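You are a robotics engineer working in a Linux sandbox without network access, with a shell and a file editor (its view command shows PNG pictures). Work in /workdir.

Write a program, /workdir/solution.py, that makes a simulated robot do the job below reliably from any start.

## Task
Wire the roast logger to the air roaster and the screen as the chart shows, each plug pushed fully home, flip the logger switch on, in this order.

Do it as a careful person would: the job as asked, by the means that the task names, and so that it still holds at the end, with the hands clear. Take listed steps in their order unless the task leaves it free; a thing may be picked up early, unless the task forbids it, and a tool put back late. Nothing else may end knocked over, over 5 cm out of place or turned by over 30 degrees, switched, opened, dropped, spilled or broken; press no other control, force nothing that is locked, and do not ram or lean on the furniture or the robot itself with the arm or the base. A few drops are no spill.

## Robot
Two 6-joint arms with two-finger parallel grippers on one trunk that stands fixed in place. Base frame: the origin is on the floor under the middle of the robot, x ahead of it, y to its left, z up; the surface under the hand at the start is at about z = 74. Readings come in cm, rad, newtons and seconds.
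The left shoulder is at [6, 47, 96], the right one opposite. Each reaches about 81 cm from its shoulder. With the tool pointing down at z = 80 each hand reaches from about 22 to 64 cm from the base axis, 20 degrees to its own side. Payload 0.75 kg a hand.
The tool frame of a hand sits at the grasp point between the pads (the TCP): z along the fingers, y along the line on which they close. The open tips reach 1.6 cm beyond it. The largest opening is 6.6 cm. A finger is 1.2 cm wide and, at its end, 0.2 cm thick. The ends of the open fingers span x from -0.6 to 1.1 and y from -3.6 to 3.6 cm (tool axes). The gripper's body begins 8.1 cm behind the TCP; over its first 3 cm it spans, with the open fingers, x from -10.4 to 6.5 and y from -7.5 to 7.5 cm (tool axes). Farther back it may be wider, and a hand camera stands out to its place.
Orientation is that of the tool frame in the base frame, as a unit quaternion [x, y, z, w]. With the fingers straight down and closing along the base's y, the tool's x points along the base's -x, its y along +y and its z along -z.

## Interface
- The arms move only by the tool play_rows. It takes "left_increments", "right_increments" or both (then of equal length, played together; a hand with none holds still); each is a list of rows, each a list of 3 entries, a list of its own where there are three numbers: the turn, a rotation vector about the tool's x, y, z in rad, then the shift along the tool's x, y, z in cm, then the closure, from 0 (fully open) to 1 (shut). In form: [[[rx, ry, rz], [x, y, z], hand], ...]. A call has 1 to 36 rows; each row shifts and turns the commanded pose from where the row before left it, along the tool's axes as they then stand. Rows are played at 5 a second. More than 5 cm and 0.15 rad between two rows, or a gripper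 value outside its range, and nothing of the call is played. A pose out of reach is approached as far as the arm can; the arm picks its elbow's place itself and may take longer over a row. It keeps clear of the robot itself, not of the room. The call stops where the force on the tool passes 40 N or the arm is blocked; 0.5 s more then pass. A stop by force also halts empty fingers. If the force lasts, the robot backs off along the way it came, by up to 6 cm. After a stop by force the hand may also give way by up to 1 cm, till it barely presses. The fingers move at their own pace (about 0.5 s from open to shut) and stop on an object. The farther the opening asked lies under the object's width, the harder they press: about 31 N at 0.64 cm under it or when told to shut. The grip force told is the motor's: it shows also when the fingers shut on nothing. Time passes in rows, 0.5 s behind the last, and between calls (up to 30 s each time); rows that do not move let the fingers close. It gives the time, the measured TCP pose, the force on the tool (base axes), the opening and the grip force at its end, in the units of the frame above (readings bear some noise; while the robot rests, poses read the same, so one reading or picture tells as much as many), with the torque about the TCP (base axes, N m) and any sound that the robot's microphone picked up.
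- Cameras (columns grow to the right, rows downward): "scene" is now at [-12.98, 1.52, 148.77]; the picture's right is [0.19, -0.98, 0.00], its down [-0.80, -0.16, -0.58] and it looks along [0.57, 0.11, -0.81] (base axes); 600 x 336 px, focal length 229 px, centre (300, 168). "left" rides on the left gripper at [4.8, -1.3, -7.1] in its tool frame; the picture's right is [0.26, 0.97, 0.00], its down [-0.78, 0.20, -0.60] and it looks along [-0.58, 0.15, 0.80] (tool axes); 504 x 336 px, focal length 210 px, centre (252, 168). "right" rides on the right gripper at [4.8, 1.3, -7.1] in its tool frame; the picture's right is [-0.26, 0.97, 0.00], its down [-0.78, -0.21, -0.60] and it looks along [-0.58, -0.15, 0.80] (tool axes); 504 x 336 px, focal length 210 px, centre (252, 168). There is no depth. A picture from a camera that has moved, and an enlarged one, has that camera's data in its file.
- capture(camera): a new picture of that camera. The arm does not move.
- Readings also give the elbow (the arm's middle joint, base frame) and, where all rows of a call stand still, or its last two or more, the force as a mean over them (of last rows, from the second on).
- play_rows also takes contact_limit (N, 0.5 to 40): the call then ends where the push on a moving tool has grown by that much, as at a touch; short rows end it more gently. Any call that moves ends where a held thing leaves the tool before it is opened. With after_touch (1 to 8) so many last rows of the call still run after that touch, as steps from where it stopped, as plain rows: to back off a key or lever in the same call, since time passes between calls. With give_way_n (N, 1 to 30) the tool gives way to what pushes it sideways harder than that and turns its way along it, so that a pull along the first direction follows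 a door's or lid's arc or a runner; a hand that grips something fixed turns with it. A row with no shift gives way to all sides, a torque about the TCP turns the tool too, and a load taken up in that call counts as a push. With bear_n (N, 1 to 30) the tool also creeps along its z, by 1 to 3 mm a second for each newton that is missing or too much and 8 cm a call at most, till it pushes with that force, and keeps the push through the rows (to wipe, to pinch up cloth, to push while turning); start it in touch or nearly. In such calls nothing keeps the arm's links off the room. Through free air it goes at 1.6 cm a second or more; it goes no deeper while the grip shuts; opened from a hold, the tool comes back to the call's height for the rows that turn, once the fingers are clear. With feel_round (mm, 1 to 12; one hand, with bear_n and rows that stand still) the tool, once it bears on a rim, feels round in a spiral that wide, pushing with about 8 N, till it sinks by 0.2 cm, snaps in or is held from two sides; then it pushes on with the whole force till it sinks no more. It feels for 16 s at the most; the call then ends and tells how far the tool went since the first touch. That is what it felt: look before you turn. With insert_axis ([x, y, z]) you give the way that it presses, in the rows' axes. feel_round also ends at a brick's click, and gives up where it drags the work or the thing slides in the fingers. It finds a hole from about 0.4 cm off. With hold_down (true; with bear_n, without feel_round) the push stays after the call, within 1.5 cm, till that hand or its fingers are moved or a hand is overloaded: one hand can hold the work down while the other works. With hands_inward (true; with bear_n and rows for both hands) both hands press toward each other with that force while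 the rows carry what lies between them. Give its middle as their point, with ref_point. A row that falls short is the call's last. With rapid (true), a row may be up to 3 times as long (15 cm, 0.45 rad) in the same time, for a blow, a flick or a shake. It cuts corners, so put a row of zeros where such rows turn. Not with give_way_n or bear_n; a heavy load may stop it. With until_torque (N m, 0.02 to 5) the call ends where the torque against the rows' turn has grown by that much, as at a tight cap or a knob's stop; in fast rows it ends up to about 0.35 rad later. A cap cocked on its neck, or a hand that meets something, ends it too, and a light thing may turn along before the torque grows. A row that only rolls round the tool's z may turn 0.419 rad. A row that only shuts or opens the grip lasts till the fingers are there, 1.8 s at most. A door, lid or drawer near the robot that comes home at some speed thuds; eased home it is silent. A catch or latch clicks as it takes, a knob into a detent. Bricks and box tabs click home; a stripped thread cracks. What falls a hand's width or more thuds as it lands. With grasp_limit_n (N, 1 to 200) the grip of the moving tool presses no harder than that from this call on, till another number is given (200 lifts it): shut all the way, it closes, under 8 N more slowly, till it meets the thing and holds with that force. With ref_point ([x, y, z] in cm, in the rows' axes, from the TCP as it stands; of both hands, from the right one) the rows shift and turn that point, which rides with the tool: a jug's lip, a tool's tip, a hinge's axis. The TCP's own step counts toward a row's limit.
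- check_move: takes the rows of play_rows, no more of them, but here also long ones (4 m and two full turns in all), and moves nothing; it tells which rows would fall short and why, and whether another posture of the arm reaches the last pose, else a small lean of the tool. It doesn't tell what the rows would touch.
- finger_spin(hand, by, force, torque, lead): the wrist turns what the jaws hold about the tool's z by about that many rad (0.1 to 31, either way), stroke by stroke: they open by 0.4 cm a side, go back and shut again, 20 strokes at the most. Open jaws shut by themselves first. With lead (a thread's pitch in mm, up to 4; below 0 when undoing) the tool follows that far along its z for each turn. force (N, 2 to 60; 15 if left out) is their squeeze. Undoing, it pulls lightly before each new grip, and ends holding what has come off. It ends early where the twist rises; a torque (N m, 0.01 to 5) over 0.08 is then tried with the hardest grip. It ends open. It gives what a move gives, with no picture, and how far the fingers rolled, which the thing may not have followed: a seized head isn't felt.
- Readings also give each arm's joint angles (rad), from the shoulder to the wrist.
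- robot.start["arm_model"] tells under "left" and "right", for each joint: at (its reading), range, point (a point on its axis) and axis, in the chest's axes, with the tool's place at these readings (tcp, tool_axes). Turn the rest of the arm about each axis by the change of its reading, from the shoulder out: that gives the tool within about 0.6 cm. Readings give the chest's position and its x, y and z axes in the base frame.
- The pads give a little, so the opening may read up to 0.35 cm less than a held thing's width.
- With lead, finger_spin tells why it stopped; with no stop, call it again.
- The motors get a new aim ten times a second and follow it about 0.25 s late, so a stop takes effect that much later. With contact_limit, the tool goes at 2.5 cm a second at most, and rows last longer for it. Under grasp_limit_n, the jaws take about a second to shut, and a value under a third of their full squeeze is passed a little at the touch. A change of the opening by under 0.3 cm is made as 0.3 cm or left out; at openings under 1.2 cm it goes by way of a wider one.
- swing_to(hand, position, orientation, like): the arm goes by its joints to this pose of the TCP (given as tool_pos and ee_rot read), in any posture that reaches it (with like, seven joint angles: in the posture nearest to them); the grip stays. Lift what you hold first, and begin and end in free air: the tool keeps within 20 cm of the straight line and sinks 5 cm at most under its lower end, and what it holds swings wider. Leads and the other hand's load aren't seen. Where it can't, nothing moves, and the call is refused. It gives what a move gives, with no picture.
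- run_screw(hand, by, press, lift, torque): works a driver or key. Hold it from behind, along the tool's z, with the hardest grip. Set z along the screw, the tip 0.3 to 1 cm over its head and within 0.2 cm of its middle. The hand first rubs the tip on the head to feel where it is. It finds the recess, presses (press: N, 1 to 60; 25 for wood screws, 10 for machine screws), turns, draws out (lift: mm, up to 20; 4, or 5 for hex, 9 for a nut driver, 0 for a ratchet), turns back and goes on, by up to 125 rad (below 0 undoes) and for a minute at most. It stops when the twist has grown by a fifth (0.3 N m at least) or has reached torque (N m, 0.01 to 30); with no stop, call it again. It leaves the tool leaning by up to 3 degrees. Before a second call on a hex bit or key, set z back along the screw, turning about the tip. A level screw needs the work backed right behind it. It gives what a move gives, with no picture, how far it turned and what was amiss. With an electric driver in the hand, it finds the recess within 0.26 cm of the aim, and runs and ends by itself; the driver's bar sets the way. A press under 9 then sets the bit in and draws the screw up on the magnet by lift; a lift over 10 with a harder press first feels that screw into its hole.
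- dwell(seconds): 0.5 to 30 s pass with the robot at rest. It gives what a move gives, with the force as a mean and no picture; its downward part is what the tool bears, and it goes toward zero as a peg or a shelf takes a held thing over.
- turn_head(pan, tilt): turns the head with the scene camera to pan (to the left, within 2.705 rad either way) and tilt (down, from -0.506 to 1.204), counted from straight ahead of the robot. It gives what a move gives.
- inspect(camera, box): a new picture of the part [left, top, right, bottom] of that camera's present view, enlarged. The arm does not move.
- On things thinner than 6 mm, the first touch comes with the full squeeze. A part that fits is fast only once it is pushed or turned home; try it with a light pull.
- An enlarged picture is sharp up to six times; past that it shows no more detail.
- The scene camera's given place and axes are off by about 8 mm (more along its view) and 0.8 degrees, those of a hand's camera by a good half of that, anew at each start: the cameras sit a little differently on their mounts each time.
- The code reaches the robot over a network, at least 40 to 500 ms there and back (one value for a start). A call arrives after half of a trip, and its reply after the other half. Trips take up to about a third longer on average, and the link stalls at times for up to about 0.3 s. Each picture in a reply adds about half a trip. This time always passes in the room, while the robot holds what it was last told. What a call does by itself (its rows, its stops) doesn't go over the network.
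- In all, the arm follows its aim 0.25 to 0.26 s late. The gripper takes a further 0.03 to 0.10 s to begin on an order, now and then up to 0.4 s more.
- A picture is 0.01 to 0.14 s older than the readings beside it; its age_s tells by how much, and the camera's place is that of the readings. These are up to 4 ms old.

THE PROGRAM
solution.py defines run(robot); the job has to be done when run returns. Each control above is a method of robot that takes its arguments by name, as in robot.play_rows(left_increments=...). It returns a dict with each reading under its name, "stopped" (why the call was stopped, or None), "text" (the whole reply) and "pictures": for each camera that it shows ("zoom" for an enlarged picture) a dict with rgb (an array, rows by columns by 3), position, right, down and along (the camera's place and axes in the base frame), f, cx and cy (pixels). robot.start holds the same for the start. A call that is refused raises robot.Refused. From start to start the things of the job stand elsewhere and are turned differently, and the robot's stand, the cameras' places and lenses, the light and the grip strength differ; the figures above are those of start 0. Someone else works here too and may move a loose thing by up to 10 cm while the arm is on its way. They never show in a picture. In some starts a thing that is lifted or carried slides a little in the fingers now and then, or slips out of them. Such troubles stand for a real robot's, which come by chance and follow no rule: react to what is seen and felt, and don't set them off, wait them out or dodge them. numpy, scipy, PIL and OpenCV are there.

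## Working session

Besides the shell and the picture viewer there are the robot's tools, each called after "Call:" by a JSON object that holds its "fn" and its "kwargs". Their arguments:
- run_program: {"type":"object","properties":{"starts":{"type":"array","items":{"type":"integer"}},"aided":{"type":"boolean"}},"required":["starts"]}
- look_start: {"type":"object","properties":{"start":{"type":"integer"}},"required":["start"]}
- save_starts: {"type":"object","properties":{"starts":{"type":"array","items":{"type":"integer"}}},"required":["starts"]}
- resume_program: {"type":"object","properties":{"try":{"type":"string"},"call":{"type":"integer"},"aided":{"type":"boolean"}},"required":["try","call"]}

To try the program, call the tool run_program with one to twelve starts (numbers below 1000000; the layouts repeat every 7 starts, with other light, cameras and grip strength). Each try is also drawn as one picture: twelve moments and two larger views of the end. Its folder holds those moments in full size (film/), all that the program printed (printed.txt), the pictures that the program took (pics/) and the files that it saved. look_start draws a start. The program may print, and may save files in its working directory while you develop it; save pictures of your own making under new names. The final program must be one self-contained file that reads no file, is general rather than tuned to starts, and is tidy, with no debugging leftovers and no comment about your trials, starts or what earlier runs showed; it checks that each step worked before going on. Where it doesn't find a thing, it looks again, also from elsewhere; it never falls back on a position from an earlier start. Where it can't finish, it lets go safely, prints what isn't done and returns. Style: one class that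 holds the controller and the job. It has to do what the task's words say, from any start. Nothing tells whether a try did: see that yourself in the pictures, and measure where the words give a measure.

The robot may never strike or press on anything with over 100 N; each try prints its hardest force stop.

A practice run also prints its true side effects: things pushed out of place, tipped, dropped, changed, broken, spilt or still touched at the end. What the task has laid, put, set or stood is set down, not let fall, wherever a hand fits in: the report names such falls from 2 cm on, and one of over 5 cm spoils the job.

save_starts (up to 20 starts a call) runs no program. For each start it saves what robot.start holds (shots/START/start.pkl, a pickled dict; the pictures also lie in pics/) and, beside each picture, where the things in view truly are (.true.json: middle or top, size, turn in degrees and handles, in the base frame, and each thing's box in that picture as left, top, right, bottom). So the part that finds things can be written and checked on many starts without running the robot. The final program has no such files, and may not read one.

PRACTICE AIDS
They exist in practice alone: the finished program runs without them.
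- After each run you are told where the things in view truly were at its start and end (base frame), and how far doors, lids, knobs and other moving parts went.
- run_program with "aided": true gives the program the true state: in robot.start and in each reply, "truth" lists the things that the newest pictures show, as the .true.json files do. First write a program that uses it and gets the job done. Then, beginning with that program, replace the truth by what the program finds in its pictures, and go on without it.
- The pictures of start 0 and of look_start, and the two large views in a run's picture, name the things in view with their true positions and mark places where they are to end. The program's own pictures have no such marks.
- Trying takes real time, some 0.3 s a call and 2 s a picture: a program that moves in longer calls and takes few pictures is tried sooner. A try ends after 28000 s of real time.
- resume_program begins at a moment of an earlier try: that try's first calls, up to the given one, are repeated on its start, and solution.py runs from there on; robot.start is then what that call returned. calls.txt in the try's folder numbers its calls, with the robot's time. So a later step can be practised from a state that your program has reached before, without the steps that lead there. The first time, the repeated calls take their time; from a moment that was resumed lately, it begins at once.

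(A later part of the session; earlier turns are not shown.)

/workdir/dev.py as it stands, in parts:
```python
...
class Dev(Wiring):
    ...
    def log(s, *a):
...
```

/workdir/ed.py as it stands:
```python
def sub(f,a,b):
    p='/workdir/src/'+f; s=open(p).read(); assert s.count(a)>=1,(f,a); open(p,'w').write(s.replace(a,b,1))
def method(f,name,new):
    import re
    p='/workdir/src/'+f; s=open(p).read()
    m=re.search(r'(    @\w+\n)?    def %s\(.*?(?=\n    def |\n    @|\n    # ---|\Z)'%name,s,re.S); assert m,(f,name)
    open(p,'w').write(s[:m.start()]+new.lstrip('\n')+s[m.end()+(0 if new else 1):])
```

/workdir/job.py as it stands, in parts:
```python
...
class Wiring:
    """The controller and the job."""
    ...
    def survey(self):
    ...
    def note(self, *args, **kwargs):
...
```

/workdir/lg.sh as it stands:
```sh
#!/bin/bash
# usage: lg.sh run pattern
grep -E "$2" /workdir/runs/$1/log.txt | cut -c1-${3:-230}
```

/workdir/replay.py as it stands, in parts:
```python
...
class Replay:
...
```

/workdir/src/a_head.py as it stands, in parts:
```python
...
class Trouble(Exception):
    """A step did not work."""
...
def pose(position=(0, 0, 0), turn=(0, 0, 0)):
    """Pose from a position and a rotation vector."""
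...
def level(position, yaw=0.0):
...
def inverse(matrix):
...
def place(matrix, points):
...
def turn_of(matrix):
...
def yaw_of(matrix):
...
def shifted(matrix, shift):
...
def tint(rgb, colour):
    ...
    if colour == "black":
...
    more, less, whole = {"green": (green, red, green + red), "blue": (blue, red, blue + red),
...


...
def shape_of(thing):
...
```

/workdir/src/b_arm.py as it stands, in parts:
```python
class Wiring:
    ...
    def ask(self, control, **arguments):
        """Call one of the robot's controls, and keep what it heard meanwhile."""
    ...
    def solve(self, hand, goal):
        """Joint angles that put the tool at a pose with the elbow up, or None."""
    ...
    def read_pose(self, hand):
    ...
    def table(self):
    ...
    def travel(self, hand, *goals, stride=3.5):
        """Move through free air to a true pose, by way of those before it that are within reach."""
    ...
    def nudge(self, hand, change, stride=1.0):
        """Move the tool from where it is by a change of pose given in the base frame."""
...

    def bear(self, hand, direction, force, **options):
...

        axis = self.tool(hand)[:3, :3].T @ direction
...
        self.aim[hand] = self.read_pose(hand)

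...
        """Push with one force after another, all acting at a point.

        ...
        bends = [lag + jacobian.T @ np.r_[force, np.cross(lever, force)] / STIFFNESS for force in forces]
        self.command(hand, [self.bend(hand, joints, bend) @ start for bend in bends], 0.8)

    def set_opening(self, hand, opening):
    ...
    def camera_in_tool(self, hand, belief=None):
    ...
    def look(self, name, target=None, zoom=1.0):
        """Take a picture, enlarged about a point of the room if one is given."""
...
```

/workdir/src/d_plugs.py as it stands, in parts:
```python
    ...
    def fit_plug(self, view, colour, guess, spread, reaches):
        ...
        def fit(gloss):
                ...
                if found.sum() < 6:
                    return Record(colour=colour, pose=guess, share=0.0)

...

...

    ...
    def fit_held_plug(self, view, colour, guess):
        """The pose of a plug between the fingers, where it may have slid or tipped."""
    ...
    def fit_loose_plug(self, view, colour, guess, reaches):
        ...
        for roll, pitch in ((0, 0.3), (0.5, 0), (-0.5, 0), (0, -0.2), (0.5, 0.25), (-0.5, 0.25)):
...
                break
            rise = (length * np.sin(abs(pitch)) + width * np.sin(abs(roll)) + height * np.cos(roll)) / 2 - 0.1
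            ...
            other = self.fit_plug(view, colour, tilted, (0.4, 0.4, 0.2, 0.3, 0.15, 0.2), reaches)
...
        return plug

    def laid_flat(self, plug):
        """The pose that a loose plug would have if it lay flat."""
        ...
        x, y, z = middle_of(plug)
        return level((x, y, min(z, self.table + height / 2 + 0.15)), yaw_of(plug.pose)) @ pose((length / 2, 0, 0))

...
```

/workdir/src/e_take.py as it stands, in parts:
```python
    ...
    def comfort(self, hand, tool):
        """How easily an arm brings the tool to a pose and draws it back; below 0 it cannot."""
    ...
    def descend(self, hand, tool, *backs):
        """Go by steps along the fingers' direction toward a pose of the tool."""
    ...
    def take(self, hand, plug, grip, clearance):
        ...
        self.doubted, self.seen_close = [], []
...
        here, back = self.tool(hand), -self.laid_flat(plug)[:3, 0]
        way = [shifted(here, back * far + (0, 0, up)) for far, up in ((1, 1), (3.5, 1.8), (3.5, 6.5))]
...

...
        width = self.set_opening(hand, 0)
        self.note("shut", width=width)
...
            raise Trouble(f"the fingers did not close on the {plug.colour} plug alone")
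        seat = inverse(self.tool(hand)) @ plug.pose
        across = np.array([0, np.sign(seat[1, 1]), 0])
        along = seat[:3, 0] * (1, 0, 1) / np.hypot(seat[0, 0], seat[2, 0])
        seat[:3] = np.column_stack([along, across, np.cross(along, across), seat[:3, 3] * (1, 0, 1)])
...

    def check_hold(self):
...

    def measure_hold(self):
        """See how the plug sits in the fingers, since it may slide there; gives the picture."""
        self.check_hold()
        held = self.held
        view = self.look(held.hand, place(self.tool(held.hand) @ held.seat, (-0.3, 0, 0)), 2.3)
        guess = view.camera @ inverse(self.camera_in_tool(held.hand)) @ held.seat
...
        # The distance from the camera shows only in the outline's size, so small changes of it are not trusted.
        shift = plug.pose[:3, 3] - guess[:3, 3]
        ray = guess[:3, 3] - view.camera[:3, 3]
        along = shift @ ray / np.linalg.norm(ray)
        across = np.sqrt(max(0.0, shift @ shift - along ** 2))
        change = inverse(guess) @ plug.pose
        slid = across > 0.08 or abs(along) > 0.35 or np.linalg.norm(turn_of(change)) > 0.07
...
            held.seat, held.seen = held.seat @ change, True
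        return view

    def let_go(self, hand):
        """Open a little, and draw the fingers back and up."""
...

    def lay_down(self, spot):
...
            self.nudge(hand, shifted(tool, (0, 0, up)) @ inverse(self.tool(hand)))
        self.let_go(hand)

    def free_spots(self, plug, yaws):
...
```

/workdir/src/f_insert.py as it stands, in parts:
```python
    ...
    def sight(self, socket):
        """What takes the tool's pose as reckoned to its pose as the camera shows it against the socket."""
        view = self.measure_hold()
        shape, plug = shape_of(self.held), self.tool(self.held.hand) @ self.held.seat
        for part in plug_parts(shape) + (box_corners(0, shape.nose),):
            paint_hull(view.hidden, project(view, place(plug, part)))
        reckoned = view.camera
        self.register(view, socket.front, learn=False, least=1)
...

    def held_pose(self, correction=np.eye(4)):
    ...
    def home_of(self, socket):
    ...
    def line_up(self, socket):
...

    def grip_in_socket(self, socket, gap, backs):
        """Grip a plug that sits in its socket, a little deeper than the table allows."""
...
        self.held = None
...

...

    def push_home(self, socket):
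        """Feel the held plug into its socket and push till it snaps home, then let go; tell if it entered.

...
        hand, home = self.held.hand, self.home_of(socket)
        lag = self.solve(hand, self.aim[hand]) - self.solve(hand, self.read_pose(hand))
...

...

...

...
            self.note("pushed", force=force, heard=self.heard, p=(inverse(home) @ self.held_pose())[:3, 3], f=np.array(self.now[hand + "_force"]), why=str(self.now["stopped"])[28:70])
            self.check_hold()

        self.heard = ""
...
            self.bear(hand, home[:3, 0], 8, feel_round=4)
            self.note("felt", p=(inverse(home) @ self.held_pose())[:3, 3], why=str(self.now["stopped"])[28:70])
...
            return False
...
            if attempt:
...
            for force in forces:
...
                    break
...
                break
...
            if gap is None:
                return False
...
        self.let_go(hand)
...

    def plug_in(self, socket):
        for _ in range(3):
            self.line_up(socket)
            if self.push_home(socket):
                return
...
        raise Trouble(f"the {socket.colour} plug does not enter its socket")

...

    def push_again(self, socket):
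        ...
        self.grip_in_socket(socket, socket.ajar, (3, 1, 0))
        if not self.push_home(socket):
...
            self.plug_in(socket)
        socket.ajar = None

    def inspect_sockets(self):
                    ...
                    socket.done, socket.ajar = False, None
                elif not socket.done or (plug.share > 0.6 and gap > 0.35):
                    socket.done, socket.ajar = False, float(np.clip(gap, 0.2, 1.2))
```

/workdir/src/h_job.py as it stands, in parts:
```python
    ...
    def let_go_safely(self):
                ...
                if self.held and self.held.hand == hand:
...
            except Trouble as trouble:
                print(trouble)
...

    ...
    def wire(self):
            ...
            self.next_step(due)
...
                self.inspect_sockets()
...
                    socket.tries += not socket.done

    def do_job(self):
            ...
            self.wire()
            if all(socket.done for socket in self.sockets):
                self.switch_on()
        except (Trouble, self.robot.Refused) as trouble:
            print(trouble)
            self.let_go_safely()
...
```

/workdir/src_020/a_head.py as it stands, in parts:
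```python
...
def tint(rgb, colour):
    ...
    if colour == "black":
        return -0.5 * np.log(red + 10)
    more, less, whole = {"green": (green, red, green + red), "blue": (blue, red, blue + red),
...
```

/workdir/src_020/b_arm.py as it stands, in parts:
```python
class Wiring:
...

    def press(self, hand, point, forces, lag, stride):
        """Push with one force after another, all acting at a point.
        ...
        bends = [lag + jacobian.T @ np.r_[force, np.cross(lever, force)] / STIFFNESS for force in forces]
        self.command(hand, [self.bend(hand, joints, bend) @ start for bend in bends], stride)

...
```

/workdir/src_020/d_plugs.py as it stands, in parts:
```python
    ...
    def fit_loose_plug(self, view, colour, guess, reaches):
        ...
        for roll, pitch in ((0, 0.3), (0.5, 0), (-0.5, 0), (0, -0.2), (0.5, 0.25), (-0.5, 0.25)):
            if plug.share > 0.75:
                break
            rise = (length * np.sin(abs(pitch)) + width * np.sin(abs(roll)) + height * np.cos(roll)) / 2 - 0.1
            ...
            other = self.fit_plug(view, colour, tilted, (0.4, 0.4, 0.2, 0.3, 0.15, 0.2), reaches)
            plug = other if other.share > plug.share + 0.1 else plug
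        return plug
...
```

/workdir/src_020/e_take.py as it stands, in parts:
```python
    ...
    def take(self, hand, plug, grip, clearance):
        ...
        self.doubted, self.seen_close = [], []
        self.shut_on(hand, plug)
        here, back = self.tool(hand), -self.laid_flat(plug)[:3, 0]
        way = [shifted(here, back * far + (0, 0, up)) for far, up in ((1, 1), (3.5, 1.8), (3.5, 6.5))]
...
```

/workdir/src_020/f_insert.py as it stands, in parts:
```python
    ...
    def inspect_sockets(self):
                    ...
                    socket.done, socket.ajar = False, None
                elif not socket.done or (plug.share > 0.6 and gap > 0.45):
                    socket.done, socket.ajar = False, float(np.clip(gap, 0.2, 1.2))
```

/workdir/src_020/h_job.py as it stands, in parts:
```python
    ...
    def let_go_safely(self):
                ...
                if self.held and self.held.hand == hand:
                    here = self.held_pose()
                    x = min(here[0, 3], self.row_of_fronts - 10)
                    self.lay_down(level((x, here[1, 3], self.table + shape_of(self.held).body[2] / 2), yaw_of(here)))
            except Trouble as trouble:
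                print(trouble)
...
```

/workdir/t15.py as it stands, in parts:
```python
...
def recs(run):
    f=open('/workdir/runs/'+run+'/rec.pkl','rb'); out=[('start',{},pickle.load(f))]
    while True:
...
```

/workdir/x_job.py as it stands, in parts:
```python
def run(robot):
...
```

```bash
cd /workdir && python3 - <<'E'
from ed import *
sub('a_head.py','return -0.5 * np.log(red + 10)','return -0.5 * np.log(np.maximum(2 * red - blue, 0) + 50)')
method('b_arm.py','bear','''    def bear(self, hand, direction, force, **options):
        """Creep along a direction of the base frame till the tool pushes with a force, then ease off."""
        def rows(shift):
            return {hand + "_increments": [[[0, 0, 0], shift.tolist(), self.closure[hand]]] * 10}

        axis = self.tool(hand)[:3, :3].T @ direction
        self.now = self.ask("play_rows", bear_n=force, insert_axis=axis.tolist(), **rows(0 * axis), **options)
        if not self.now["stopped"]:  # only a stop sets the arm's aim back to where the tool is
            self.now = self.ask("play_rows", contact_limit=0.5, **rows(0.08 * axis))
            self.note("synced", why=str(self.now["stopped"]))
        self.aim[hand] = self.read_pose(hand)
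''')
sub('d_plugs.py','''            if plug.share > 0.75:
                break''','''            if plug.share > 0.9:
                break''')
sub('d_plugs.py','plug = other if other.share > plug.share + 0.1 else plug','plug = other if other.merit > plug.merit + 0.1 else plug')
sub('e_take.py','''        self.shut_on(hand, plug)
        here, back''','''        self.shut_on(hand, plug, grip, self.laid_flat(plug))
        here, back''')
method('e_take.py','shut_on','''    def shut_on(self, hand, plug, grip, rest):
        """Close the fingers on a plug, which sets it square between them; rest is where it may be laid down."""
        width = self.set_opening(hand, 0)
        self.note("shut", width=width)
        if abs(width + 0.1 - shape_of(plug).body[1]) > 0.15:
            raise Trouble(f"the fingers did not close on the {plug.colour} plug alone")
        seat = inverse(self.tool(hand)) @ plug.pose
        across = np.array([0, np.sign(seat[1, 1]), 0])
        along = seat[:3, 0] * (1, 0, 1) / np.hypot(seat[0, 0], seat[2, 0])
        seat[:3] = np.column_stack([along, across, np.cross(along, across), seat[:3, 3] * (1, 0, 1)])
        self.held = Record(hand=hand, colour=plug.colour, grip=grip, rest=rest, seat=seat, seen=False, sure=False)
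''')
method('e_take.py','measure_hold','''    def measure_hold(self):
        """See how the plug sits in the fingers, since it may slide there; gives the picture."""
        self.check_hold()
        held = self.held
        view = self.look(held.hand, place(self.tool(held.hand) @ held.seat, (-0.3, 0, 0)), 2.3)
        guess = view.camera @ inverse(self.camera_in_tool(held.hand)) @ held.seat
        plug = self.fit_held_plug(view, held.colour, guess)
        # The distance from the camera shows only in the outline's size, so small changes of it are not trusted.
        shift = plug.pose[:3, 3] - guess[:3, 3]
        ray = guess[:3, 3] - view.camera[:3, 3]
        along = shift @ ray / np.linalg.norm(ray)
        across = np.sqrt(max(0.0, shift @ shift - along ** 2))
        change = inverse(guess) @ plug.pose
        slid = across > 0.08 or abs(along) > 0.35 or np.linalg.norm(turn_of(change)) > 0.07
        self.note("hold", view=view, plugs=[plug], share=plug.share, merit=plug.merit, along=along, across=across, r=turn_of(change), slid=slid)
        clear = plug.share > 0.75 or plug.merit > 1.1
        held.sure = clear or (plug.share > 0.55 and not slid)
        if clear and (slid or not held.seen):
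            held.seat, held.seen = held.seat @ change, True
        return view
''')
method('e_take.py','lay_down','''    def lay_down(self, spot):
        """Lay the held plug on the table at a pose."""
        hand, tool = self.held.hand, spot @ self.held.grip
        self.travel(hand, *(shifted(tool, (-back, 0, up)) for back, up in ((2, 6.5), (0, 2))), stride=2.5)
        for up in (0.7, 0.1):
            self.nudge(hand, shifted(tool, (0, 0, up)) @ inverse(self.tool(hand)))
        self.let_go(hand)
''')
sub('f_insert.py','''        self.measure_hold()
        self.travel(hand, *(before''','''        self.measure_hold()
        askew = np.linalg.norm(turn_of(self.held.seat @ self.held.grip)) > 0.45
        if askew or not self.held.sure or self.comfort(hand, home @ inverse(self.held.seat)) < -0.15:
            raise Trouble(f"the {socket.colour} plug sits askew in the fingers")
        self.travel(hand, *(before''')
method('f_insert.py','grip_in_socket','''    def grip_in_socket(self, socket, gap, backs):
        """Grip a plug that sits in its socket, a little deeper than the table allows."""
        way, plug = socket.way, Record(colour=socket.colour, pose=self.home_of(socket) @ pose((-gap, 0, 0)))
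        self.held = None
        self.set_opening(way.hand, shape_of(plug).body[1] + 0.9)
        self.descend(way.hand, plug.pose @ pose((-0.1, 0, -0.15)) @ way.grip, *backs)
        self.shut_on(way.hand, plug, way.grip, shifted(self.laid_flat(plug), (-6, 0, 0)))

    def gap_by_sight(self, socket):
        """How far the held plug is from home; None if it is not in the socket."""
        offset = inverse(self.home_of(socket)) @ self.held_pose(self.sight(socket))
        self.note("gap", p=offset[:3, 3], r=turn_of(offset), sure=self.held.sure)
        square = np.linalg.norm(offset[1:3, 3]) < 0.4 and np.linalg.norm(turn_of(offset)) < 0.2
        inside = -0.4 < -offset[0, 3] < shape_of(socket).nose[0] - 0.3
        return -offset[0, 3] if self.held.sure and square and inside else None
''')
method('f_insert.py','push_home','''    def push_home(self, socket):
        """Feel the held plug into its socket and push till it snaps home, then let go; tell if it entered.

        Side forces jam a plug, and friction hides them, so it is rocked while the push grows."""
        hand, home = self.held.hand, self.home_of(socket)
        lag = self.solve(hand, self.aim[hand]) - self.solve(hand, self.read_pose(hand))
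        rocking = 4 * np.array([(0, 0), (0, 1), (0, -1), (1, -1), (1, 1), (-1, 1), (-1, -1), (0, 0)])

        def reckoned_gap():
            return -(inverse(home) @ self.held_pose())[0, 3]

        def snapped():
            return bool("snap" in self.heard and reckoned_gap() < 0.6)

        def push(force, sideways):
            self.press(hand, self.held_pose()[:3, 3], [home[:3, :3] @ (force, *side) for side in sideways], lag)
            self.note("pushed", force=force, heard=self.heard, p=(inverse(home) @ self.held_pose())[:3, 3], f=np.array(self.now[hand + "_force"]), why=str(self.now["stopped"])[28:70])
            self.check_hold()

        self.heard = ""
        if reckoned_gap() > shape_of(socket).nose[0] - 0.3:
            self.bear(hand, home[:3, 0], 8, feel_round=4)
            self.note("felt", p=(inverse(home) @ self.held_pose())[:3, 3], why=str(self.now["stopped"])[28:70])
        if self.gap_by_sight(socket) is None and not snapped():
            return False
        for attempt, forces in enumerate(((10, 16, 20, 23, 26), (20, 24, 28), (20, 26, 32))):
            if attempt:
                self.grip_in_socket(socket, gap, (1.5, 0.5, 0))
            for force in forces:
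                if snapped():
                    break
                push(force, rocking)
            push(min(force, 20), rocking)
            push(0, [(0, 0)])
            if snapped():
                break
            gap = self.gap_by_sight(socket)
            if gap is None:
                return False
        socket.done = snapped() or bool(gap < 0.08)
        self.let_go(hand)
        if not socket.done:
            raise Trouble(f"the {socket.colour} plug does not go home")
        return True
''')
method('f_insert.py','plug_in','''    def plug_in(self, socket):
        for _ in range(3):
            self.line_up(socket)
            if self.push_home(socket):
                return
            self.back_off()
        raise Trouble(f"the {socket.colour} plug does not enter its socket")

    def back_off(self):
        """Draw the held plug back from the sockets, to where it shows against the table."""
        here = self.tool(self.held.hand)
        self.travel(self.held.hand, shifted(here, (-3, 0, 0.3)), shifted(here, (-9, 0, 3)), stride=1.5)
        self.held.seen = False
''')
sub('f_insert.py','''        if not self.push_home(socket):
            raise Trouble(f"the {socket.colour} plug came out of its socket")
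''','''        if not self.push_home(socket):
            self.back_off()
            self.plug_in(socket)
''')
sub('f_insert.py','plug.share > 0.6 and gap > 0.45','plug.share > 0.6 and gap > 0.35')
sub('b_arm.py','def press(self, hand, point, forces, lag, stride):','def press(self, hand, point, forces, lag):')
sub('b_arm.py','@ start for bend in bends], stride)','@ start for bend in bends], 0.8)')
sub('h_job.py','''                    here = self.held_pose()
                    x = min(here[0, 3], self.row_of_fronts - 10)
                    self.lay_down(level((x, here[1, 3], self.table + shape_of(self.held).body[2] / 2), yaw_of(here)))
''','''                    if self.tool(hand)[0, 3] > self.row_of_fronts - 7:
                        self.back_off()
                    self.lay_down(self.held.rest)
''')
sub('h_job.py','if all(socket.done for socket in self.sockets):\n                self.inspect_sockets()\n                for socket in self.sockets:\n                    socket.tries += not socket.done','if all(socket.done for socket in due):\n                plugged = [socket for socket in self.sockets if socket.done]\n                self.inspect_sockets()\n                for socket in plugged:\n                    socket.tries += not socket.done')
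sub('d_plugs.py','return Record(colour=colour, pose=guess, share=0.0)','return Record(colour=colour, pose=guess, share=0.0)')
E
grep -n "laid_flat" src/d_plugs.py; ./build.sh x_cls.py x_job.py && echo ok
```

```text
79:    def laid_flat(self, plug):
ok
```

```bash
cd /workdir && python3 - <<'E'
from ed import *
sub('d_plugs.py','''        return level((x, y, min(z, self.table + height / 2 + 0.15)), yaw_of(plug.pose)) @ pose((length / 2, 0, 0))''','''        flat = self.table + height / 2
        return level((x, y, np.clip(z, flat - 0.1, flat + 0.15)), yaw_of(plug.pose)) @ pose((length / 2, 0, 0))''')
E
./build.sh x_cls.py x_job.py
```

```text
(no output)
```

Call:
{"fn": "run_program", "kwargs": {"starts": [15,17,18,19], "aided": true}}

```text
start 15: the program ran to its end; ended at 977 s after 508 calls; force stops 2, the hardest at 40 N; side effects: none; picture: runs/022_start15/film.png
truly, at the start (base frame, cm): green lead middle [30.1, 24.3, 74.3]; green plug middle [45.3, 28.8, 74.6], turned -93.0 degrees; green plug middle [44.7, 18.8, 74.6], turned -93.0 degrees; yellow lead middle [29.2, 5.5, 74.3]; yellow plug middle [44.5, 8.9, 74.6], turned -96.0 degrees; yellow plug middle [43.5, -1.1, 74.6], turned -96.0 degrees; red lead middle [29.6, 17.9, 74.3]; red plug middle [44.2, 23.5, 74.6], turned -87.0 degrees; red plug middle [44.7, 13.5, 74.6], turned -87.0 degrees; black lead middle [33.6, -13.3, 74.4]; black plug middle [44.4, -7.6, 74.7], turned -86.0 degrees; black plug middle [45.1, -17.6, 74.7], turned -86.0 degrees; blue lead middle [25.7, -14.8, 74.3]; blue plug middle [38.6, -12.8, 74.7], turned -104.0 degrees; blue plug middle [36.2, -22.5, 74.7], turned -104.0 degrees; logger switch middle [58.0, -12.3, 82.6], turned to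 8.0 degrees (shut 8.0, open -8.0)
truly, at the end (base frame, cm): green lead middle [41.4, 15.4, 76.3]; green plug middle [52.5, 34.0, 78.2], turned -90.0 degrees; green plug middle [52.5, -3.5, 78.2], turned -90.0 degrees; yellow lead middle [41.6, 10.1, 75.8]; yellow plug middle [52.5, 29.0, 78.2], turned -90.0 degrees; yellow plug middle [52.5, -8.5, 78.2], turned -89.0 degrees; red lead middle [38.7, 13.4, 75.4]; red plug middle [52.5, 24.0, 78.2], turned -90.0 degrees; red plug middle [52.5, 1.5, 78.2], turned -91.0 degrees; black lead middle [41.8, 12.7, 76.2]; black plug middle [52.6, 19.0, 78.2], turned -90.0 degrees; black plug middle [52.6, 6.5, 78.2], turned -90.0 degrees; blue lead middle [41.2, -22.1, 76.1]; blue plug middle [52.6, -13.5, 78.2], turned -90.0 degrees; blue plug middle [52.6, -30.5, 78.2], turned -90.0 degrees; logger switch middle [58.0, -12.3, 82.6], turned to -8.0 degrees (shut 8.0, open -8.0)
truly, parts that move: logger switch turns from 8 (shut) to -8 (open) degrees: 8 at the start, -8 to 8 on the way, -8 at the end
the fingers did not close on the green plug alone
All leads are in and the logger is on.

start 17: the program ran to its end; ended at 856 s after 447 calls; force stops 5, the hardest at 40 N; side effects: none; picture: runs/022_start17/film.png
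truly, at the start (base frame, cm): green lead middle [29.5, 33.6, 74.3]; green plug middle [44.4, 38.6, 74.6], turned -90.0 degrees; green plug middle [44.4, 28.6, 74.6], turned -90.0 degrees; yellow lead middle [30.1, 6.2, 74.4]; yellow plug middle [45.8, 7.4, 74.6], turned -101.0 degrees; yellow plug middle [43.1, -2.3, 74.6], turned -107.0 degrees; red lead middle [34.0, 17.2, 74.4]; red plug middle [49.1, 22.9, 74.6], turned -87.0 degrees; red plug middle [48.5, 13.2, 74.6], turned -91.0 degrees; black lead middle [34.2, -8.7, 74.3]; black plug middle [46.4, -8.6, 74.7], turned -114.0 degrees; black plug middle [42.4, -17.8, 74.7], turned -114.0 degrees; blue lead middle [34.7, -26.4, 74.3]; blue plug middle [47.5, -28.9, 74.7], turned -124.0 degrees; blue plug middle [41.9, -37.2, 74.7], turned -124.0 degrees; logger switch middle [58.0, -12.3, 82.6], turned to 8.0 degrees (shut 8.0, open -8.0)
truly, at the end (base frame, cm): green lead middle [41.5, 15.1, 76.2]; green plug middle [52.5, 34.0, 78.2], turned -90.0 degrees; green plug middle [52.5, -3.5, 78.2], turned -90.0 degrees; yellow lead middle [41.5, 10.7, 75.9]; yellow plug middle [52.5, 29.0, 78.2], turned -91.0 degrees; yellow plug middle [52.5, -8.5, 78.2], turned -90.0 degrees; red lead middle [40.3, 23.5, 75.1]; red plug middle [52.5, 24.0, 78.2], turned -90.0 degrees; red plug middle [52.1, 18.8, 74.6], turned -153.0 degrees; black lead middle [43.2, 16.5, 76.5]; black plug middle [52.6, 19.0, 78.2], turned -90.0 degrees; black plug middle [52.6, 6.5, 78.2], turned -90.0 degrees; blue lead middle [34.7, -26.4, 74.3]; blue plug middle [47.5, -28.9, 74.7], turned -124.0 degrees; blue plug middle [41.9, -37.2, 74.7], turned -124.0 degrees; logger switch middle [58.0, -12.3, 82.6], turned to 8.0 degrees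 (shut 8.0, open -8.0)
truly, parts that move: logger switch turns from 8 (shut) to -8 (open) degrees: 8 at the start, 8 to 8 on the way, 8 at the end
the black plug sits askew in the fingers
the red plug sits askew in the fingers
the black plug sits askew in the fingers
no hand can take the red plug where it lies
no hand can take the red plug where it lies
enough

start 18: the program ran to its end; ended at 585 s after 337 calls; force stops 2, the hardest at 40 N; side effects: none; picture: runs/022_start18/film.png
truly, at the start (base frame, cm): green lead middle [33.3, 39.9, 74.3]; green plug middle [48.7, 42.8, 74.6], turned -98.0 degrees; green plug middle [47.4, 32.9, 74.6], turned -98.0 degrees; yellow lead middle [31.3, -1.8, 74.3]; yellow plug middle [43.8, 7.8, 74.6], turned -71.0 degrees; yellow plug middle [47.0, -1.7, 74.6], turned -71.0 degrees; red lead middle [32.6, 22.0, 74.3]; red plug middle [47.8, 26.0, 74.6], turned -94.0 degrees; red plug middle [47.1, 16.0, 74.6], turned -94.0 degrees; black lead middle [36.2, -11.7, 74.5]; black plug middle [47.3, -7.1, 74.7], turned -91.0 degrees; black plug middle [47.4, -17.1, 74.7], turned -93.0 degrees; blue lead middle [34.3, -16.8, 74.3]; blue plug middle [46.7, -13.6, 74.7], turned -97.0 degrees; blue plug middle [45.6, -23.6, 74.7], turned -96.0 degrees; logger switch middle [58.0, -12.3, 82.6], turned to 8.0 degrees (shut 8.0, open -8.0)
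truly, at the end (base frame, cm): green lead middle [42.3, 14.4, 76.4]; green plug middle [52.5, 34.0, 78.2], turned -90.0 degrees; green plug middle [52.5, -3.6, 78.2], turned -88.0 degrees; yellow lead middle [34.3, -4.0, 75.0]; yellow plug middle [43.8, 7.8, 74.6], turned -71.0 degrees; yellow plug middle [52.5, -8.5, 78.2], turned -89.0 degrees; red lead middle [38.7, 12.6, 75.5]; red plug middle [52.6, 24.0, 78.2], turned -90.0 degrees; red plug middle [52.5, 1.5, 78.2], turned -90.0 degrees; black lead middle [43.3, 6.7, 76.9]; black plug middle [52.6, 19.0, 78.2], turned -90.0 degrees; black plug middle [48.4, -10.9, 77.6], turned -163.0 degrees; blue lead middle [34.4, -16.5, 74.3]; blue plug middle [46.8, -13.4, 74.7], turned -107.0 degrees; blue plug middle [45.6, -23.6, 74.7], turned -96.0 degrees; logger switch middle [58.0, -12.3, 82.6], turned to 8.0 degrees (shut 8.0, open -8.0)
truly, parts that move: logger switch turns from 8 (shut) to -8 (open) degrees: 8 at the start, 8 to 8 on the way, 8 at the end
the fingers did not close on the black plug alone
the yellow plug slipped out of the fingers
the black plug is not where it was seen
the yellow plug slipped out of the fingers
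no hand can take the black plug where it lies
enough

start 19: the program ran to its end; ended at 17 s after 20 calls; force stops 0; side effects: none; picture: runs/022_start19/film.png
truly, at the start (base frame, cm): green lead middle [31.4, 44.5, 74.3]; green plug middle [47.1, 45.1, 74.6], turned -106.0 degrees; green plug middle [44.3, 35.5, 74.6], turned -106.0 degrees; yellow lead middle [30.3, 7.8, 74.4]; yellow plug middle [46.3, 7.5, 74.6], turned -109.0 degrees; yellow plug middle [42.4, -1.7, 74.6], turned -111.0 degrees; red lead middle [29.0, 16.5, 74.3]; red plug middle [42.9, 24.2, 74.6], turned -78.0 degrees; red plug middle [44.3, 14.2, 74.6], turned -87.0 degrees; black lead middle [32.8, -21.6, 74.3]; black plug middle [39.6, -11.4, 74.7], turned -57.0 degrees; black plug middle [44.9, -19.8, 74.7], turned -57.0 degrees; blue lead middle [37.2, -35.4, 74.3]; blue plug middle [49.5, -30.9, 74.7], turned -92.0 degrees; blue plug middle [49.1, -40.9, 74.7], turned -92.0 degrees; logger switch middle [58.0, -12.3, 82.6], turned to 8.0 degrees (shut 8.0, open -8.0)
truly, at the end (base frame, cm): green lead middle [31.4, 44.5, 74.3]; green plug middle [47.1, 45.1, 74.6], turned -106.0 degrees; green plug middle [44.3, 35.5, 74.6], turned -106.0 degrees; yellow lead middle [30.3, 7.8, 74.4]; yellow plug middle [46.3, 7.5, 74.6], turned -109.0 degrees; yellow plug middle [42.4, -1.7, 74.6], turned -111.0 degrees; red lead middle [29.0, 16.5, 74.3]; red plug middle [42.9, 24.2, 74.6], turned -78.0 degrees; red plug middle [44.3, 14.2, 74.6], turned -87.0 degrees; black lead middle [32.8, -21.6, 74.3]; black plug middle [39.6, -11.4, 74.7], turned -57.0 degrees; black plug middle [44.9, -19.8, 74.7], turned -57.0 degrees; blue lead middle [37.2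, -35.4, 74.3]; blue plug middle [49.5, -30.9, 74.7], turned -92.0 degrees; blue plug middle [49.1, -40.9, 74.7], turned -92.0 degrees; logger switch middle [58.0, -12.3, 82.6], turned to 8.0 degrees (shut 8.0, open -8.0)
truly, parts that move: logger switch turns from 8 (shut) to -8 (open) degrees: 8 at the start, 8 to 8 on the way, 8 at the end
the ten sockets were not found
Not done: the green lead is not plugged in at both ends.
Not done: the yellow lead is not plugged in at both ends.
Not done: the red lead is not plugged in at both ends.
Not done: the black lead is not plugged in at both ends.
Not done: the blue lead is not plugged in at both ends.
Not done: the logger is not on.
```

```bash
cd /workdir; ls -la --time-style=full-iso runs/022_*/log.txt; ./lg.sh 022_start17 '\] (move|pass|shut|lifted|felt|gap|trouble|synced|HEARD|short)' 140; python3 t16.py 022_start15 022_start17 022_start18 | tail -3
```

```text
-rw-r--r-- 1 agent agent 48593 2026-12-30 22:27:47.347062200 +0000 runs/022_start15/log.txt
-rw-r--r-- 1 agent agent 39684 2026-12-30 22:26:44.067059887 +0000 runs/022_start17/log.txt
-rw-r--r-- 1 agent agent 29155 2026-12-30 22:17:58.015040661 +0000 runs/022_start18/log.txt
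[50 64s] move colour=green p=[45.916 38.573 74.841] yaw=-0.005 to=33.978 hand=left ease=0.08 lean=0.289 roll=0.0
[59 83s] shut width=2.38
[60 85s] lifted f=[-0.5  0.1 -6.6] width=2.38
[69 96s] HEARD snap
[69 108s] felt p=[ 0.041  0.095 -0.24 ] why=): it sank and bears again, or is held fro
[70 108s] gap p=[ 0.086 -0.008 -0.196] r=[0.01  0.033 0.005] sure=True
[78 122s] move colour=red p=[50.318 22.793 75.172] yaw=0.053 to=23.978 hand=left ease=0.266 lean=0.419 roll=0.0
[87 142s] shut width=2.38
[88 145s] lifted f=[ 5.9 -3.9 -4.5] width=2.38
[97 168s] felt p=[-0.089  0.045 -0.192] why=): it sank and bears again, or is held fro
[98 168s] gap p=[-0.059  0.008 -0.152] r=[0.016 0.035 0.013] sure=True
[99 168s] HEARD snap
[107 189s] move colour=black p=[47.71  -9.224 74.864] yaw=-0.405 to=18.978 hand=left ease=0.01 lean=0.659 roll=0.0
[116 210s] shut width=1.28
[117 212s] lifted f=[ 4.2 -7.5 -5.4] width=1.28
[118 212s] trouble what=the black plug sits askew in the fingers
[132 230s] move colour=red p=[50.11  13.263 74.805] yaw=0.082 to=1.441 hand=left ease=0.158 lean=0.659 roll=0.0
[141 251s] shut width=2.38
[142 253s] lifted f=[ 4.8 -5.8 -5.3] width=2.38
[151 270s] felt p=[-1.173 -0.094 -0.6  ] why=): the force on the tool passed its limit 
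[152 270s] gap p=[-1.376 -0.111 -0.224] r=[ 0.03  -0.113  0.008] sure=True
[162 287s] felt p=[-1.208 -0.072 -0.513] why=): the force on the tool passed its limit 
[163 287s] gap p=[-1.371 -0.077 -0.237] r=[ 0.042 -0.084  0.01 ] sure=True
[165 291s] trouble what=the red plug sits askew in the fingers
[179 308s] move colour=black p=[47.833 -9.137 74.833] yaw=-0.384 to=18.978 hand=left ease=-0.001 lean=0.659 roll=0.0
[180 308s] pass hand=right spot=[40.843  3.    74.901] yaw=0.0
[189 329s] shut width=1.28
[190 332s] lifted f=[ 0.6  0.4 -3.8] width=1.28
[199 346s] move colour=black p=[40.78   3.229 74.915] yaw=0.232 to=18.978 hand=left ease=0.297 lean=0.419 roll=0.0
[208 367s] shut width=1.28
[209 369s] lifted f=[  5.8 -10.6  -2.5] width=1.28
[218 379s] HEARD snap
[218 385s] felt p=[-0.036  0.033 -0.07 ] why=): it sank and bears again, or is held fro
[219 385s] gap p=[-0.036  0.033 -0.07 ] r=[0.02  0.018 0.011] sure=True
[227 401s] move colour=yellow p=[44.568 -2.739 74.762] yaw=-0.283 to=-8.559 hand=right ease=0.202 lean=0.419 roll=0.0
[236 419s] shut width=2.38
[237 422s] lifted f=[ 0.5  1.8 -5.2] width=2.38
[246 441s] felt p=[-0.376  0.028 -0.127] why=d): it sank and bears again, or is held fr
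[247 441s] gap p=[-0.381  0.021 -0.137] r=[-0.021  0.057  0.006] sure=True
[250 455s] HEARD snap
[258 475s] move colour=green p=[45.99  28.695 74.749] yaw=0.056 to=-3.559 hand=left ease=-1.0 lean=0.419 roll=0.0
[259 475s] pass hand=left spot=[41.843  0.    74.851] yaw=0.0
[268 494s] shut width=2.38
[269 496s] lifted f=[ 0.8  0.7 -4.3] width=2.38
[278 512s] move colour=green p=[41.774 -0.773 74.82 ] yaw=-0.708 to=-3.559 hand=left ease=-1.0 lean=0.419 roll=0.0
[279 512s] pass hand=left spot=[34.843  0.    74.851] yaw=0.0
[288 531s] shut width=2.38
[289 534s] lifted f=[ 0.9 -2.7 -4.5] width=2.38
[298 548s] move colour=green p=[34.532 -0.624 74.76 ] yaw=-0.721 to=-3.559 hand=right ease=0.131 lean=0.419 roll=0.0
[307 568s] shut width=2.38
[308 570s] lifted f=[ 0.  -1.9 -4. ] width=2.38
[317 589s] felt p=[-0.382  0.043 -0.145] why=d): the force on the tool passed its limit
[318 589s] gap p=[-0.38   0.014 -0.158] r=[-0.023  0.048  0.008] sure=True
[322 605s] HEARD snap
[330 621s] move colour=yellow p=[47.391  6.918 74.886] yaw=-0.301 to=28.978 hand=left ease=0.252 lean=0.419 roll=0.0
[339 640s] shut width=2.38
[340 642s] lifted f=[ 2.3 -2.4 -4.6] width=2.38
[349 658s] felt p=[-0.768  0.006 -0.117] why=): it sank and bears again, or is held fro
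[350 658s] gap p=[-0.749 -0.019 -0.094] r=[0.009 0.027 0.006] sure=True
[354 673s] HEARD snap
[362 693s] move colour=black p=[37.821  0.496 74.93 ] yaw=-1.673 to=6.441 hand=left ease=0.241 lean=0.419 roll=0.0
[371 715s] shut width=1.28
[372 717s] lifted f=[ 1.5 -1.8 -3.9] width=1.28
[381 746s] felt p=[-0.827 -0.761  1.037] why=): it sank and bears again, or is held fro
[382 746s] gap p=[-0.842 -0.805  1.049] r=[-0.004  0.062 -0.084] sure=False
[384 749s] trouble what=the black plug sits askew in the fingers
[398 770s] move colour=black p=[38.344  0.952 74.911] yaw=-1.335 to=6.441 hand=left ease=0.241 lean=0.419 roll=0.0
[407 791s] shut width=1.28
[408 794s] lifted f=[ 1.9 -3.  -5.7] width=1.28
[417 813s] felt p=[-0.657  0.042 -0.24 ] why=): it sank and bears again, or is held fro
[418 813s] gap p=[-0.657  0.042 -0.24 ] r=[ 0.022  0.036 -0.001] sure=False
[428 827s] HEARD snap
[428 831s] felt p=[-0.06   0.035 -0.144] why=): it sank and bears again, or is held fro
[429 831s] gap p=[-0.06   0.035 -0.144] r=[0.021 0.015 0.005] sure=True
[437 849s] move colour=red p=[52.746 17.476 74.855] yaw=-1.117 to=1.441 hand=right ease=-0.059 lean=0.549 roll=0.0
[439 849s] trouble what=no hand can take the red plug where it lies
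[445 849s] move colour=red p=[52.746 17.476 74.855] yaw=-1.116 to=1.441 hand=right ease=-0.059 lean=0.549 roll=0.0
[447 849s] trouble what=no hand can take the red plug where it lies
pair [-0.02 -0.02  0.04  0.    0.  ] [0.05 0.02 0.06 0.29 0.55]
jack [-0.06 -0.    0.02 -0.5   0.33] [0.05 0.03 0.06 0.65 0.37]
net [ 0.02 -0.   -0.06  0.33  0.  ] [0.07 0.02 0.03 0.33 0.  ]
```

```bash
cd /workdir && ./lg.sh 022_start18 '\] (move|pass|shut|lifted|felt|gap|trouble|synced|HEARD|short)' 140; echo; ./lg.sh 022_start15 '\] (move|pass|felt|trouble|synced|short|press)' 120
```

```text
[50 56s] move colour=red p=[48.457 16.372 74.528] yaw=-0.054 to=1.919 hand=left ease=0.151 lean=0.549 roll=0.0
[59 74s] shut width=2.38
[60 76s] lifted f=[ 1.2 -0.3 -5.1] width=2.38
[69 90s] felt p=[-0.44  -0.012 -0.004] why=): it sank and bears again, or is held fro
[70 90s] gap p=[-0.477 -0.07  -0.028] r=[ 0.008  0.035 -0.013] sure=True
[72 98s] HEARD snap
[80 116s] move colour=red p=[49.13  26.605 74.502] yaw=0.104 to=24.418 hand=left ease=0.178 lean=0.419 roll=0.0
[89 132s] shut width=2.38
[90 135s] lifted f=[ 2.2 -1.1 -4.4] width=2.38
[99 151s] felt p=[-0.445  0.013 -0.145] why=): it sank and bears again, or is held fro
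[100 151s] gap p=[-0.384 -0.049 -0.064] r=[0.016 0.032 0.007] sure=True
[103 162s] HEARD snap
[111 182s] move colour=black p=[48.769 -6.689 74.632] yaw=0.003 to=19.418 hand=left ease=-0.18 lean=0.549 roll=-0.4
[112 182s] pass hand=right spot=[40.781  0.    74.636] yaw=0.0
[121 201s] shut width=1.28
[122 204s] lifted f=[ 3.4  3.3 -3.3] width=1.28
[131 217s] move colour=black p=[41.114  0.426 74.576] yaw=0.447 to=19.418 hand=left ease=0.121 lean=0.419 roll=0.0
[140 235s] shut width=1.28
[141 238s] lifted f=[-0.8  0.5 -4.6] width=1.28
[150 248s] HEARD snap
[150 254s] felt p=[ 0.089  0.008 -0.1  ] why=): it sank and bears again, or is held fro
[151 254s] gap p=[ 0.089  0.008 -0.1  ] r=[ 0.011  0.021 -0.009] sure=True
[159 269s] move colour=black p=[ 43.232 -15.158  75.081] yaw=-1.268 to=6.919 hand=right ease=0.097 lean=0.419 roll=0.7
[168 288s] shut width=1.78
[168 288s] trouble what=the fingers did not close on the black plug alone
[177 297s] move colour=green p=[48.614 33.153 74.575] yaw=-0.119 to=-3.081 hand=left ease=-0.109 lean=0.659 roll=0.0
[178 297s] pass hand=left spot=[36.781  0.    74.586] yaw=0.0
[187 315s] shut width=2.39
[188 317s] lifted f=[-0.7  0.3 -4.9] width=2.39
[197 332s] move colour=green p=[37.124 -0.693 74.549] yaw=-0.652 to=-3.081 hand=right ease=0.115 lean=0.419 roll=0.0
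[206 350s] shut width=2.39
[207 352s] lifted f=[ 1.8  3.5 -4.7] width=2.39
[216 370s] felt p=[-0.386  0.058 -0.129] why=d): the force on the tool passed its limit
[217 370s] gap p=[-0.32   0.01  -0.055] r=[-0.016  0.044  0.015] sure=True
[218 370s] HEARD snap
[226 395s] move colour=green p=[46.579 40.582 74.527] yaw=1.157 to=34.418 hand=left ease=0.146 lean=0.419 roll=0.0
[235 412s] shut width=2.39
[236 414s] lifted f=[ 6.1 -3.2 -4.2] width=2.38
[245 424s] HEARD snap
[245 434s] felt p=[-0.089  0.118 -0.181] why=): it sank and bears again, or is held fro
[246 434s] gap p=[ 0.017  0.002 -0.068] r=[0.01  0.04  0.003] sure=True
[254 447s] move colour=yellow p=[48.372 -0.844 74.588] yaw=0.328 to=-8.081 hand=right ease=0.24 lean=0.419 roll=0.0
[263 465s] shut width=2.41
[264 468s] lifted f=[ 11.1   6.1 -11.1] width=2.41
[266 468s] HEARD thud
[266 469s] trouble what=the yellow plug slipped out of the fingers
[275 477s] move colour=black p=[ 43.039 -12.927  74.659] yaw=-1.413 to=6.919 hand=right ease=0.097 lean=0.419 roll=0.7
[277 484s] trouble what=the black plug is not where it was seen
[286 494s] move colour=yellow p=[47.284 -1.207 74.591] yaw=0.522 to=-8.081 hand=right ease=0.299 lean=0.419 roll=0.0
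[295 512s] shut width=2.39
[296 515s] trouble what=the yellow plug slipped out of the fingers
[305 522s] move colour=yellow p=[48.612 -7.821 74.567] yaw=0.071 to=-8.081 hand=right ease=0.299 lean=0.419 roll=0.0
[314 540s] shut width=2.38
[315 542s] lifted f=[ 4.3  5.6 -4. ] width=2.38
[324 556s] felt p=[-0.618  0.045 -0.065] why=d): it sank and bears again, or is held fr
[325 556s] gap p=[-0.589  0.01  -0.037] r=[-0.012  0.03   0.012] sure=True
[327 563s] HEARD snap
[335 583s] move colour=black p=[ 51.07  -12.16   74.622] yaw=-1.183 to=6.919 hand=left ease=-0.028 lean=0.419 roll=-0.7
[337 583s] trouble what=no hand can take the black plug where it lies

[51 57s] move colour=green p=[47.267 28.5   74.439] yaw=-0.057 to=33.662 hand=left ease=0.23 lean=0.289 roll=0.0
[70 94s] felt p=[-0.42   0.114 -0.237] why=): it sank and bears again, or is held fro
[81 117s] move colour=yellow p=[45.21  -1.518 74.497] yaw=-0.115 to=-8.837 hand=right ease=0.202 lean=0.419 roll=0.0
[100 161s] felt p=[ 0.036 -0.022 -0.054] why=d): it sank and bears again, or is held fr
[109 177s] move colour=red p=[45.868 23.193 74.794] yaw=0.047 to=23.662 hand=left ease=0.237 lean=0.419 roll=0.0
[128 214s] felt p=[-0.368  0.04  -0.169] why=): it sank and bears again, or is held fro
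[139 240s] move colour=green p=[46.356 18.424 74.85 ] yaw=-0.059 to=-3.837 hand=left ease=-1.0 lean=0.419 roll=0.0
[140 240s] pass hand=left spot=[42.085  0.    74.47 ] yaw=0.0
[159 274s] move colour=green p=[42.743 -0.801 74.422] yaw=-0.659 to=-3.837 hand=right ease=-0.065 lean=0.419 roll=0.0
[160 274s] pass hand=left spot=[36.085 -1.    74.47 ] yaw=0.0
[179 307s] move colour=green p=[36.659 -1.756 74.393] yaw=-0.78 to=-3.837 hand=right ease=0.107 lean=0.419 roll=0.0
[198 348s] felt p=[-0.927 -0.007 -0.53 ] why=d): the force on the tool passed its limit
[212 388s] trouble what=the fingers did not close on the green plug alone
[221 396s] move colour=red p=[46.618 13.365 74.388] yaw=0.057 to=1.163 hand=left ease=0.147 lean=0.659 roll=0.0
[240 432s] felt p=[-0.453  0.042 -0.155] why=): it sank and bears again, or is held fro
[252 462s] move colour=yellow p=[46.401  8.462 74.445] yaw=-0.105 to=28.662 hand=left ease=0.282 lean=0.419 roll=0.0
[271 496s] felt p=[-0.626  0.03  -0.193] why=): it sank and bears again, or is held fro
[283 524s] move colour=black p=[46.111 -7.889 74.459] yaw=0.049 to=18.663 hand=left ease=-0.107 lean=0.549 roll=-0.4
[284 524s] pass hand=right spot=[38.085 -2.    74.52 ] yaw=0.0
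[303 556s] move colour=black p=[38.871 -1.44  74.502] yaw=0.484 to=18.663 hand=left ease=0.06 lean=0.419 roll=0.0
[323 605s] synced why=stopped in row 3 (left hand): the force on the tool changed by as much as was asked; the commanded
[323 605s] felt p=[-0.177  0.037 -0.248] why=: the force on the tool changed by as much
[334 634s] move colour=black p=[ 39.919 -10.674  74.469] yaw=-1.116 to=6.163 hand=left ease=0.196 lean=0.549 roll=0.0
[353 671s] felt p=[-0.559  0.094 -0.129] why=): it sank and bears again, or is held fro
[365 702s] synced why=stopped in row 3 (left hand): the force on the tool changed by as much as was asked; the commanded
[365 702s] felt p=[-1.052 -0.069 -0.164] why=: the force on the tool changed by as much
[376 719s] felt p=[ 0.096  0.061 -0.088] why=): it sank and bears again, or is held fro
[385 737s] move colour=green p=[51.23  -3.341 74.367] yaw=-0.456 to=-3.837 hand=right ease=-0.092 lean=0.549 roll=0.0
[386 737s] pass hand=left spot=[36.085  0.    74.47 ] yaw=0.0
[405 770s] move colour=green p=[36.24  -0.859 74.418] yaw=-0.769 to=-3.837 hand=right ease=0.078 lean=0.419 roll=0.0
[424 806s] felt p=[-0.553 -0.007 -0.226] why=d): it sank and bears again, or is held fr
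[440 846s] move colour=blue p=[ 37.645 -23.179  74.437] yaw=-0.276 to=-30.888 hand=right ease=0.223 lean=0.419 roll=0.0
[459 885s] felt p=[-0.191  0.03  -0.015] why=d): it sank and bears again, or is held fr
[469 903s] move colour=blue p=[40.479 -3.296 74.505] yaw=1.083 to=-13.837 hand=right ease=0.211 lean=0.419 roll=0.0
[488 940s] felt p=[ 0.113  0.003 -0.06 ] why=d): it sank and bears again, or is held fr
[504 970s] synced why=stopped in row 3 (right hand): the force on the tool changed by as much as was asked; the commande
[504 970s] press force=6 at=[1.459 0.015 0.12 ] heard=
[505 972s] press force=14 at=[ 1.868  0.325 -0.193] heard=click
```

```bash
cd /workdir && cat runs/022_start19/calls.txt | cut -c1-150; ls runs/022_start19/pics | grep png; cat mont.py | head -20
```

```text
1 2.9 s play_rows
2 5.7 s play_rows
3 7.0 s turn_head
4 7.2 s capture
5 7.7 s inspect
6 8.1 s inspect
7 8.6 s inspect
8 9.0 s inspect
9 10.6 s turn_head
10 10.8 s capture
11 11.3 s inspect
12 11.7 s inspect
13 12.1 s inspect
14 12.6 s inspect
15 14.2 s turn_head
16 14.5 s capture
17 14.9 s inspect
18 15.3 s inspect
19 15.8 s inspect
20 16.4 s inspect
000_left.png
000_right.png
000_scene.png
005_scene.png
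006_zoom.png
007_zoom.png
008_zoom.png
009_zoom.png
011_scene.png
012_zoom.png
013_zoom.png
014_zoom.png
015_zoom.png
017_scene.png
018_zoom.png
019_zoom.png
020_zoom.png
021_zoom.png
import sys, numpy as np
from PIL import Image
def montage(ims, cols, out, scale=1):
    ims=[Image.open(i).convert('RGB') if isinstance(i,str) else Image.fromarray(i) for i in ims]
    if scale!=1: ims=[i.resize((int(i.width*scale),int(i.height*scale)),Image.LANCZOS) for i in ims]
    w=max(i.width for i in ims);h=max(i.height for i in ims)
    rows=(len(ims)+cols-1)//cols
    M=Image.new('RGB',(w*cols,h*rows))
    for k,i in enumerate(ims): M.paste(i,((k%cols)*w,(k//cols)*h))
    M.save(out)
if __name__=='__main__':
    montage(sys.argv[4:],int(sys.argv[2]),sys.argv[1],float(sys.argv[3]))
```

```bash
cd /workdir && P=runs/022_start19/pics; python3 mont.py v/a.png 3 0.8 $P/005_scene.png $P/006_zoom.png $P/007_zoom.png $P/008_zoom.png $P/009_zoom.png; cat > t19.py <<'E'
import sys
from replay import *
from job import *
class T(Wiring):
    def read_front(s,edge):
        f=Wiring.read_front(s,edge); print(edge.pose[:3,3].round(1),round(yaw_of(edge.pose),2),edge.width,edge.dark,f and f.kinds); return f
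try: T(Replay('/workdir/runs/'+sys.argv[1],int(sys.argv[2]))).survey()
except (Done,Trouble) as e: print(repr(e))
E
python3 t19.py 022_start19 20; cat replay.py
```

```text
[52.1 19.4 78.2] 0.09 9.25 False ['pair', 'jack']
[ 52.5 -31.8  78.2] 0.04 13.0 True ['net']
[58.8 -0.2 78.2] 0.11 19.5 True None
[51.9 -4.1 78.2] 0.01 26.75 True ['jack', 'pair', 'pair', 'pair', 'net']
[52.2 19.5 78.2] -0.03 8.5 False ['pair', 'jack']
[ 52.6 -32.   78.2] 0.01 13.0 True ['net']
[60.4  0.8 78.2] -0.05 22.5 True None
[52.1 -4.6 78.2] 0.01 26.75 True ['jack', 'pair', 'pair', 'pair', 'net']
[52.  22.5 78.2] -0.01 14.5 False ['pair', 'pair', 'jack']
[ 52.4 -31.4  78.2] 0.03 13.25 True ['net']
[60.1  0.8 78.2] -0.04 21.5 True None
[51.8 -4.  78.2] 0.01 26.5 True ['jack', 'pair', 'pair', 'pair', 'net']
Trouble('the ten sockets were not found')
import pickle, cv2, numpy as np, sys
sys.path.insert(0,'/workdir')
np.set_printoptions(precision=3,suppress=True,linewidth=220)
class Done(BaseException): pass
def calls(d):
    f=open(d+'/rec.pkl','rb'); start=pickle.load(f); out=[]
    while True:
        try: out.append(pickle.load(f))
        except (EOFError,pickle.UnpicklingError): return start,out
def decode(r):
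    r=dict(r)
    if r.get('pictures'): r['pictures']={k:dict(p,rgb=cv2.imdecode(p['rgb'],1)) for k,p in r['pictures'].items()}
    return r
class Replay:
    class Refused(Exception): pass
    def __init__(s,d,stop=None): s.start,s.c=calls(d); s.n=0; s.i=0; s.stop=stop
    def __getattr__(s,name):
        def call(**kw):
            if s.i>=len(s.c) or s.n==s.stop or s.c[s.i][0]!=name: raise Done((s.i,name,s.c[s.i][0] if s.i<len(s.c) else None))
            r=s.c[s.i][2]; s.i+=1
            if isinstance(r,str): raise s.Refused(r)
            s.n+=1; return decode(r)
        return call
```

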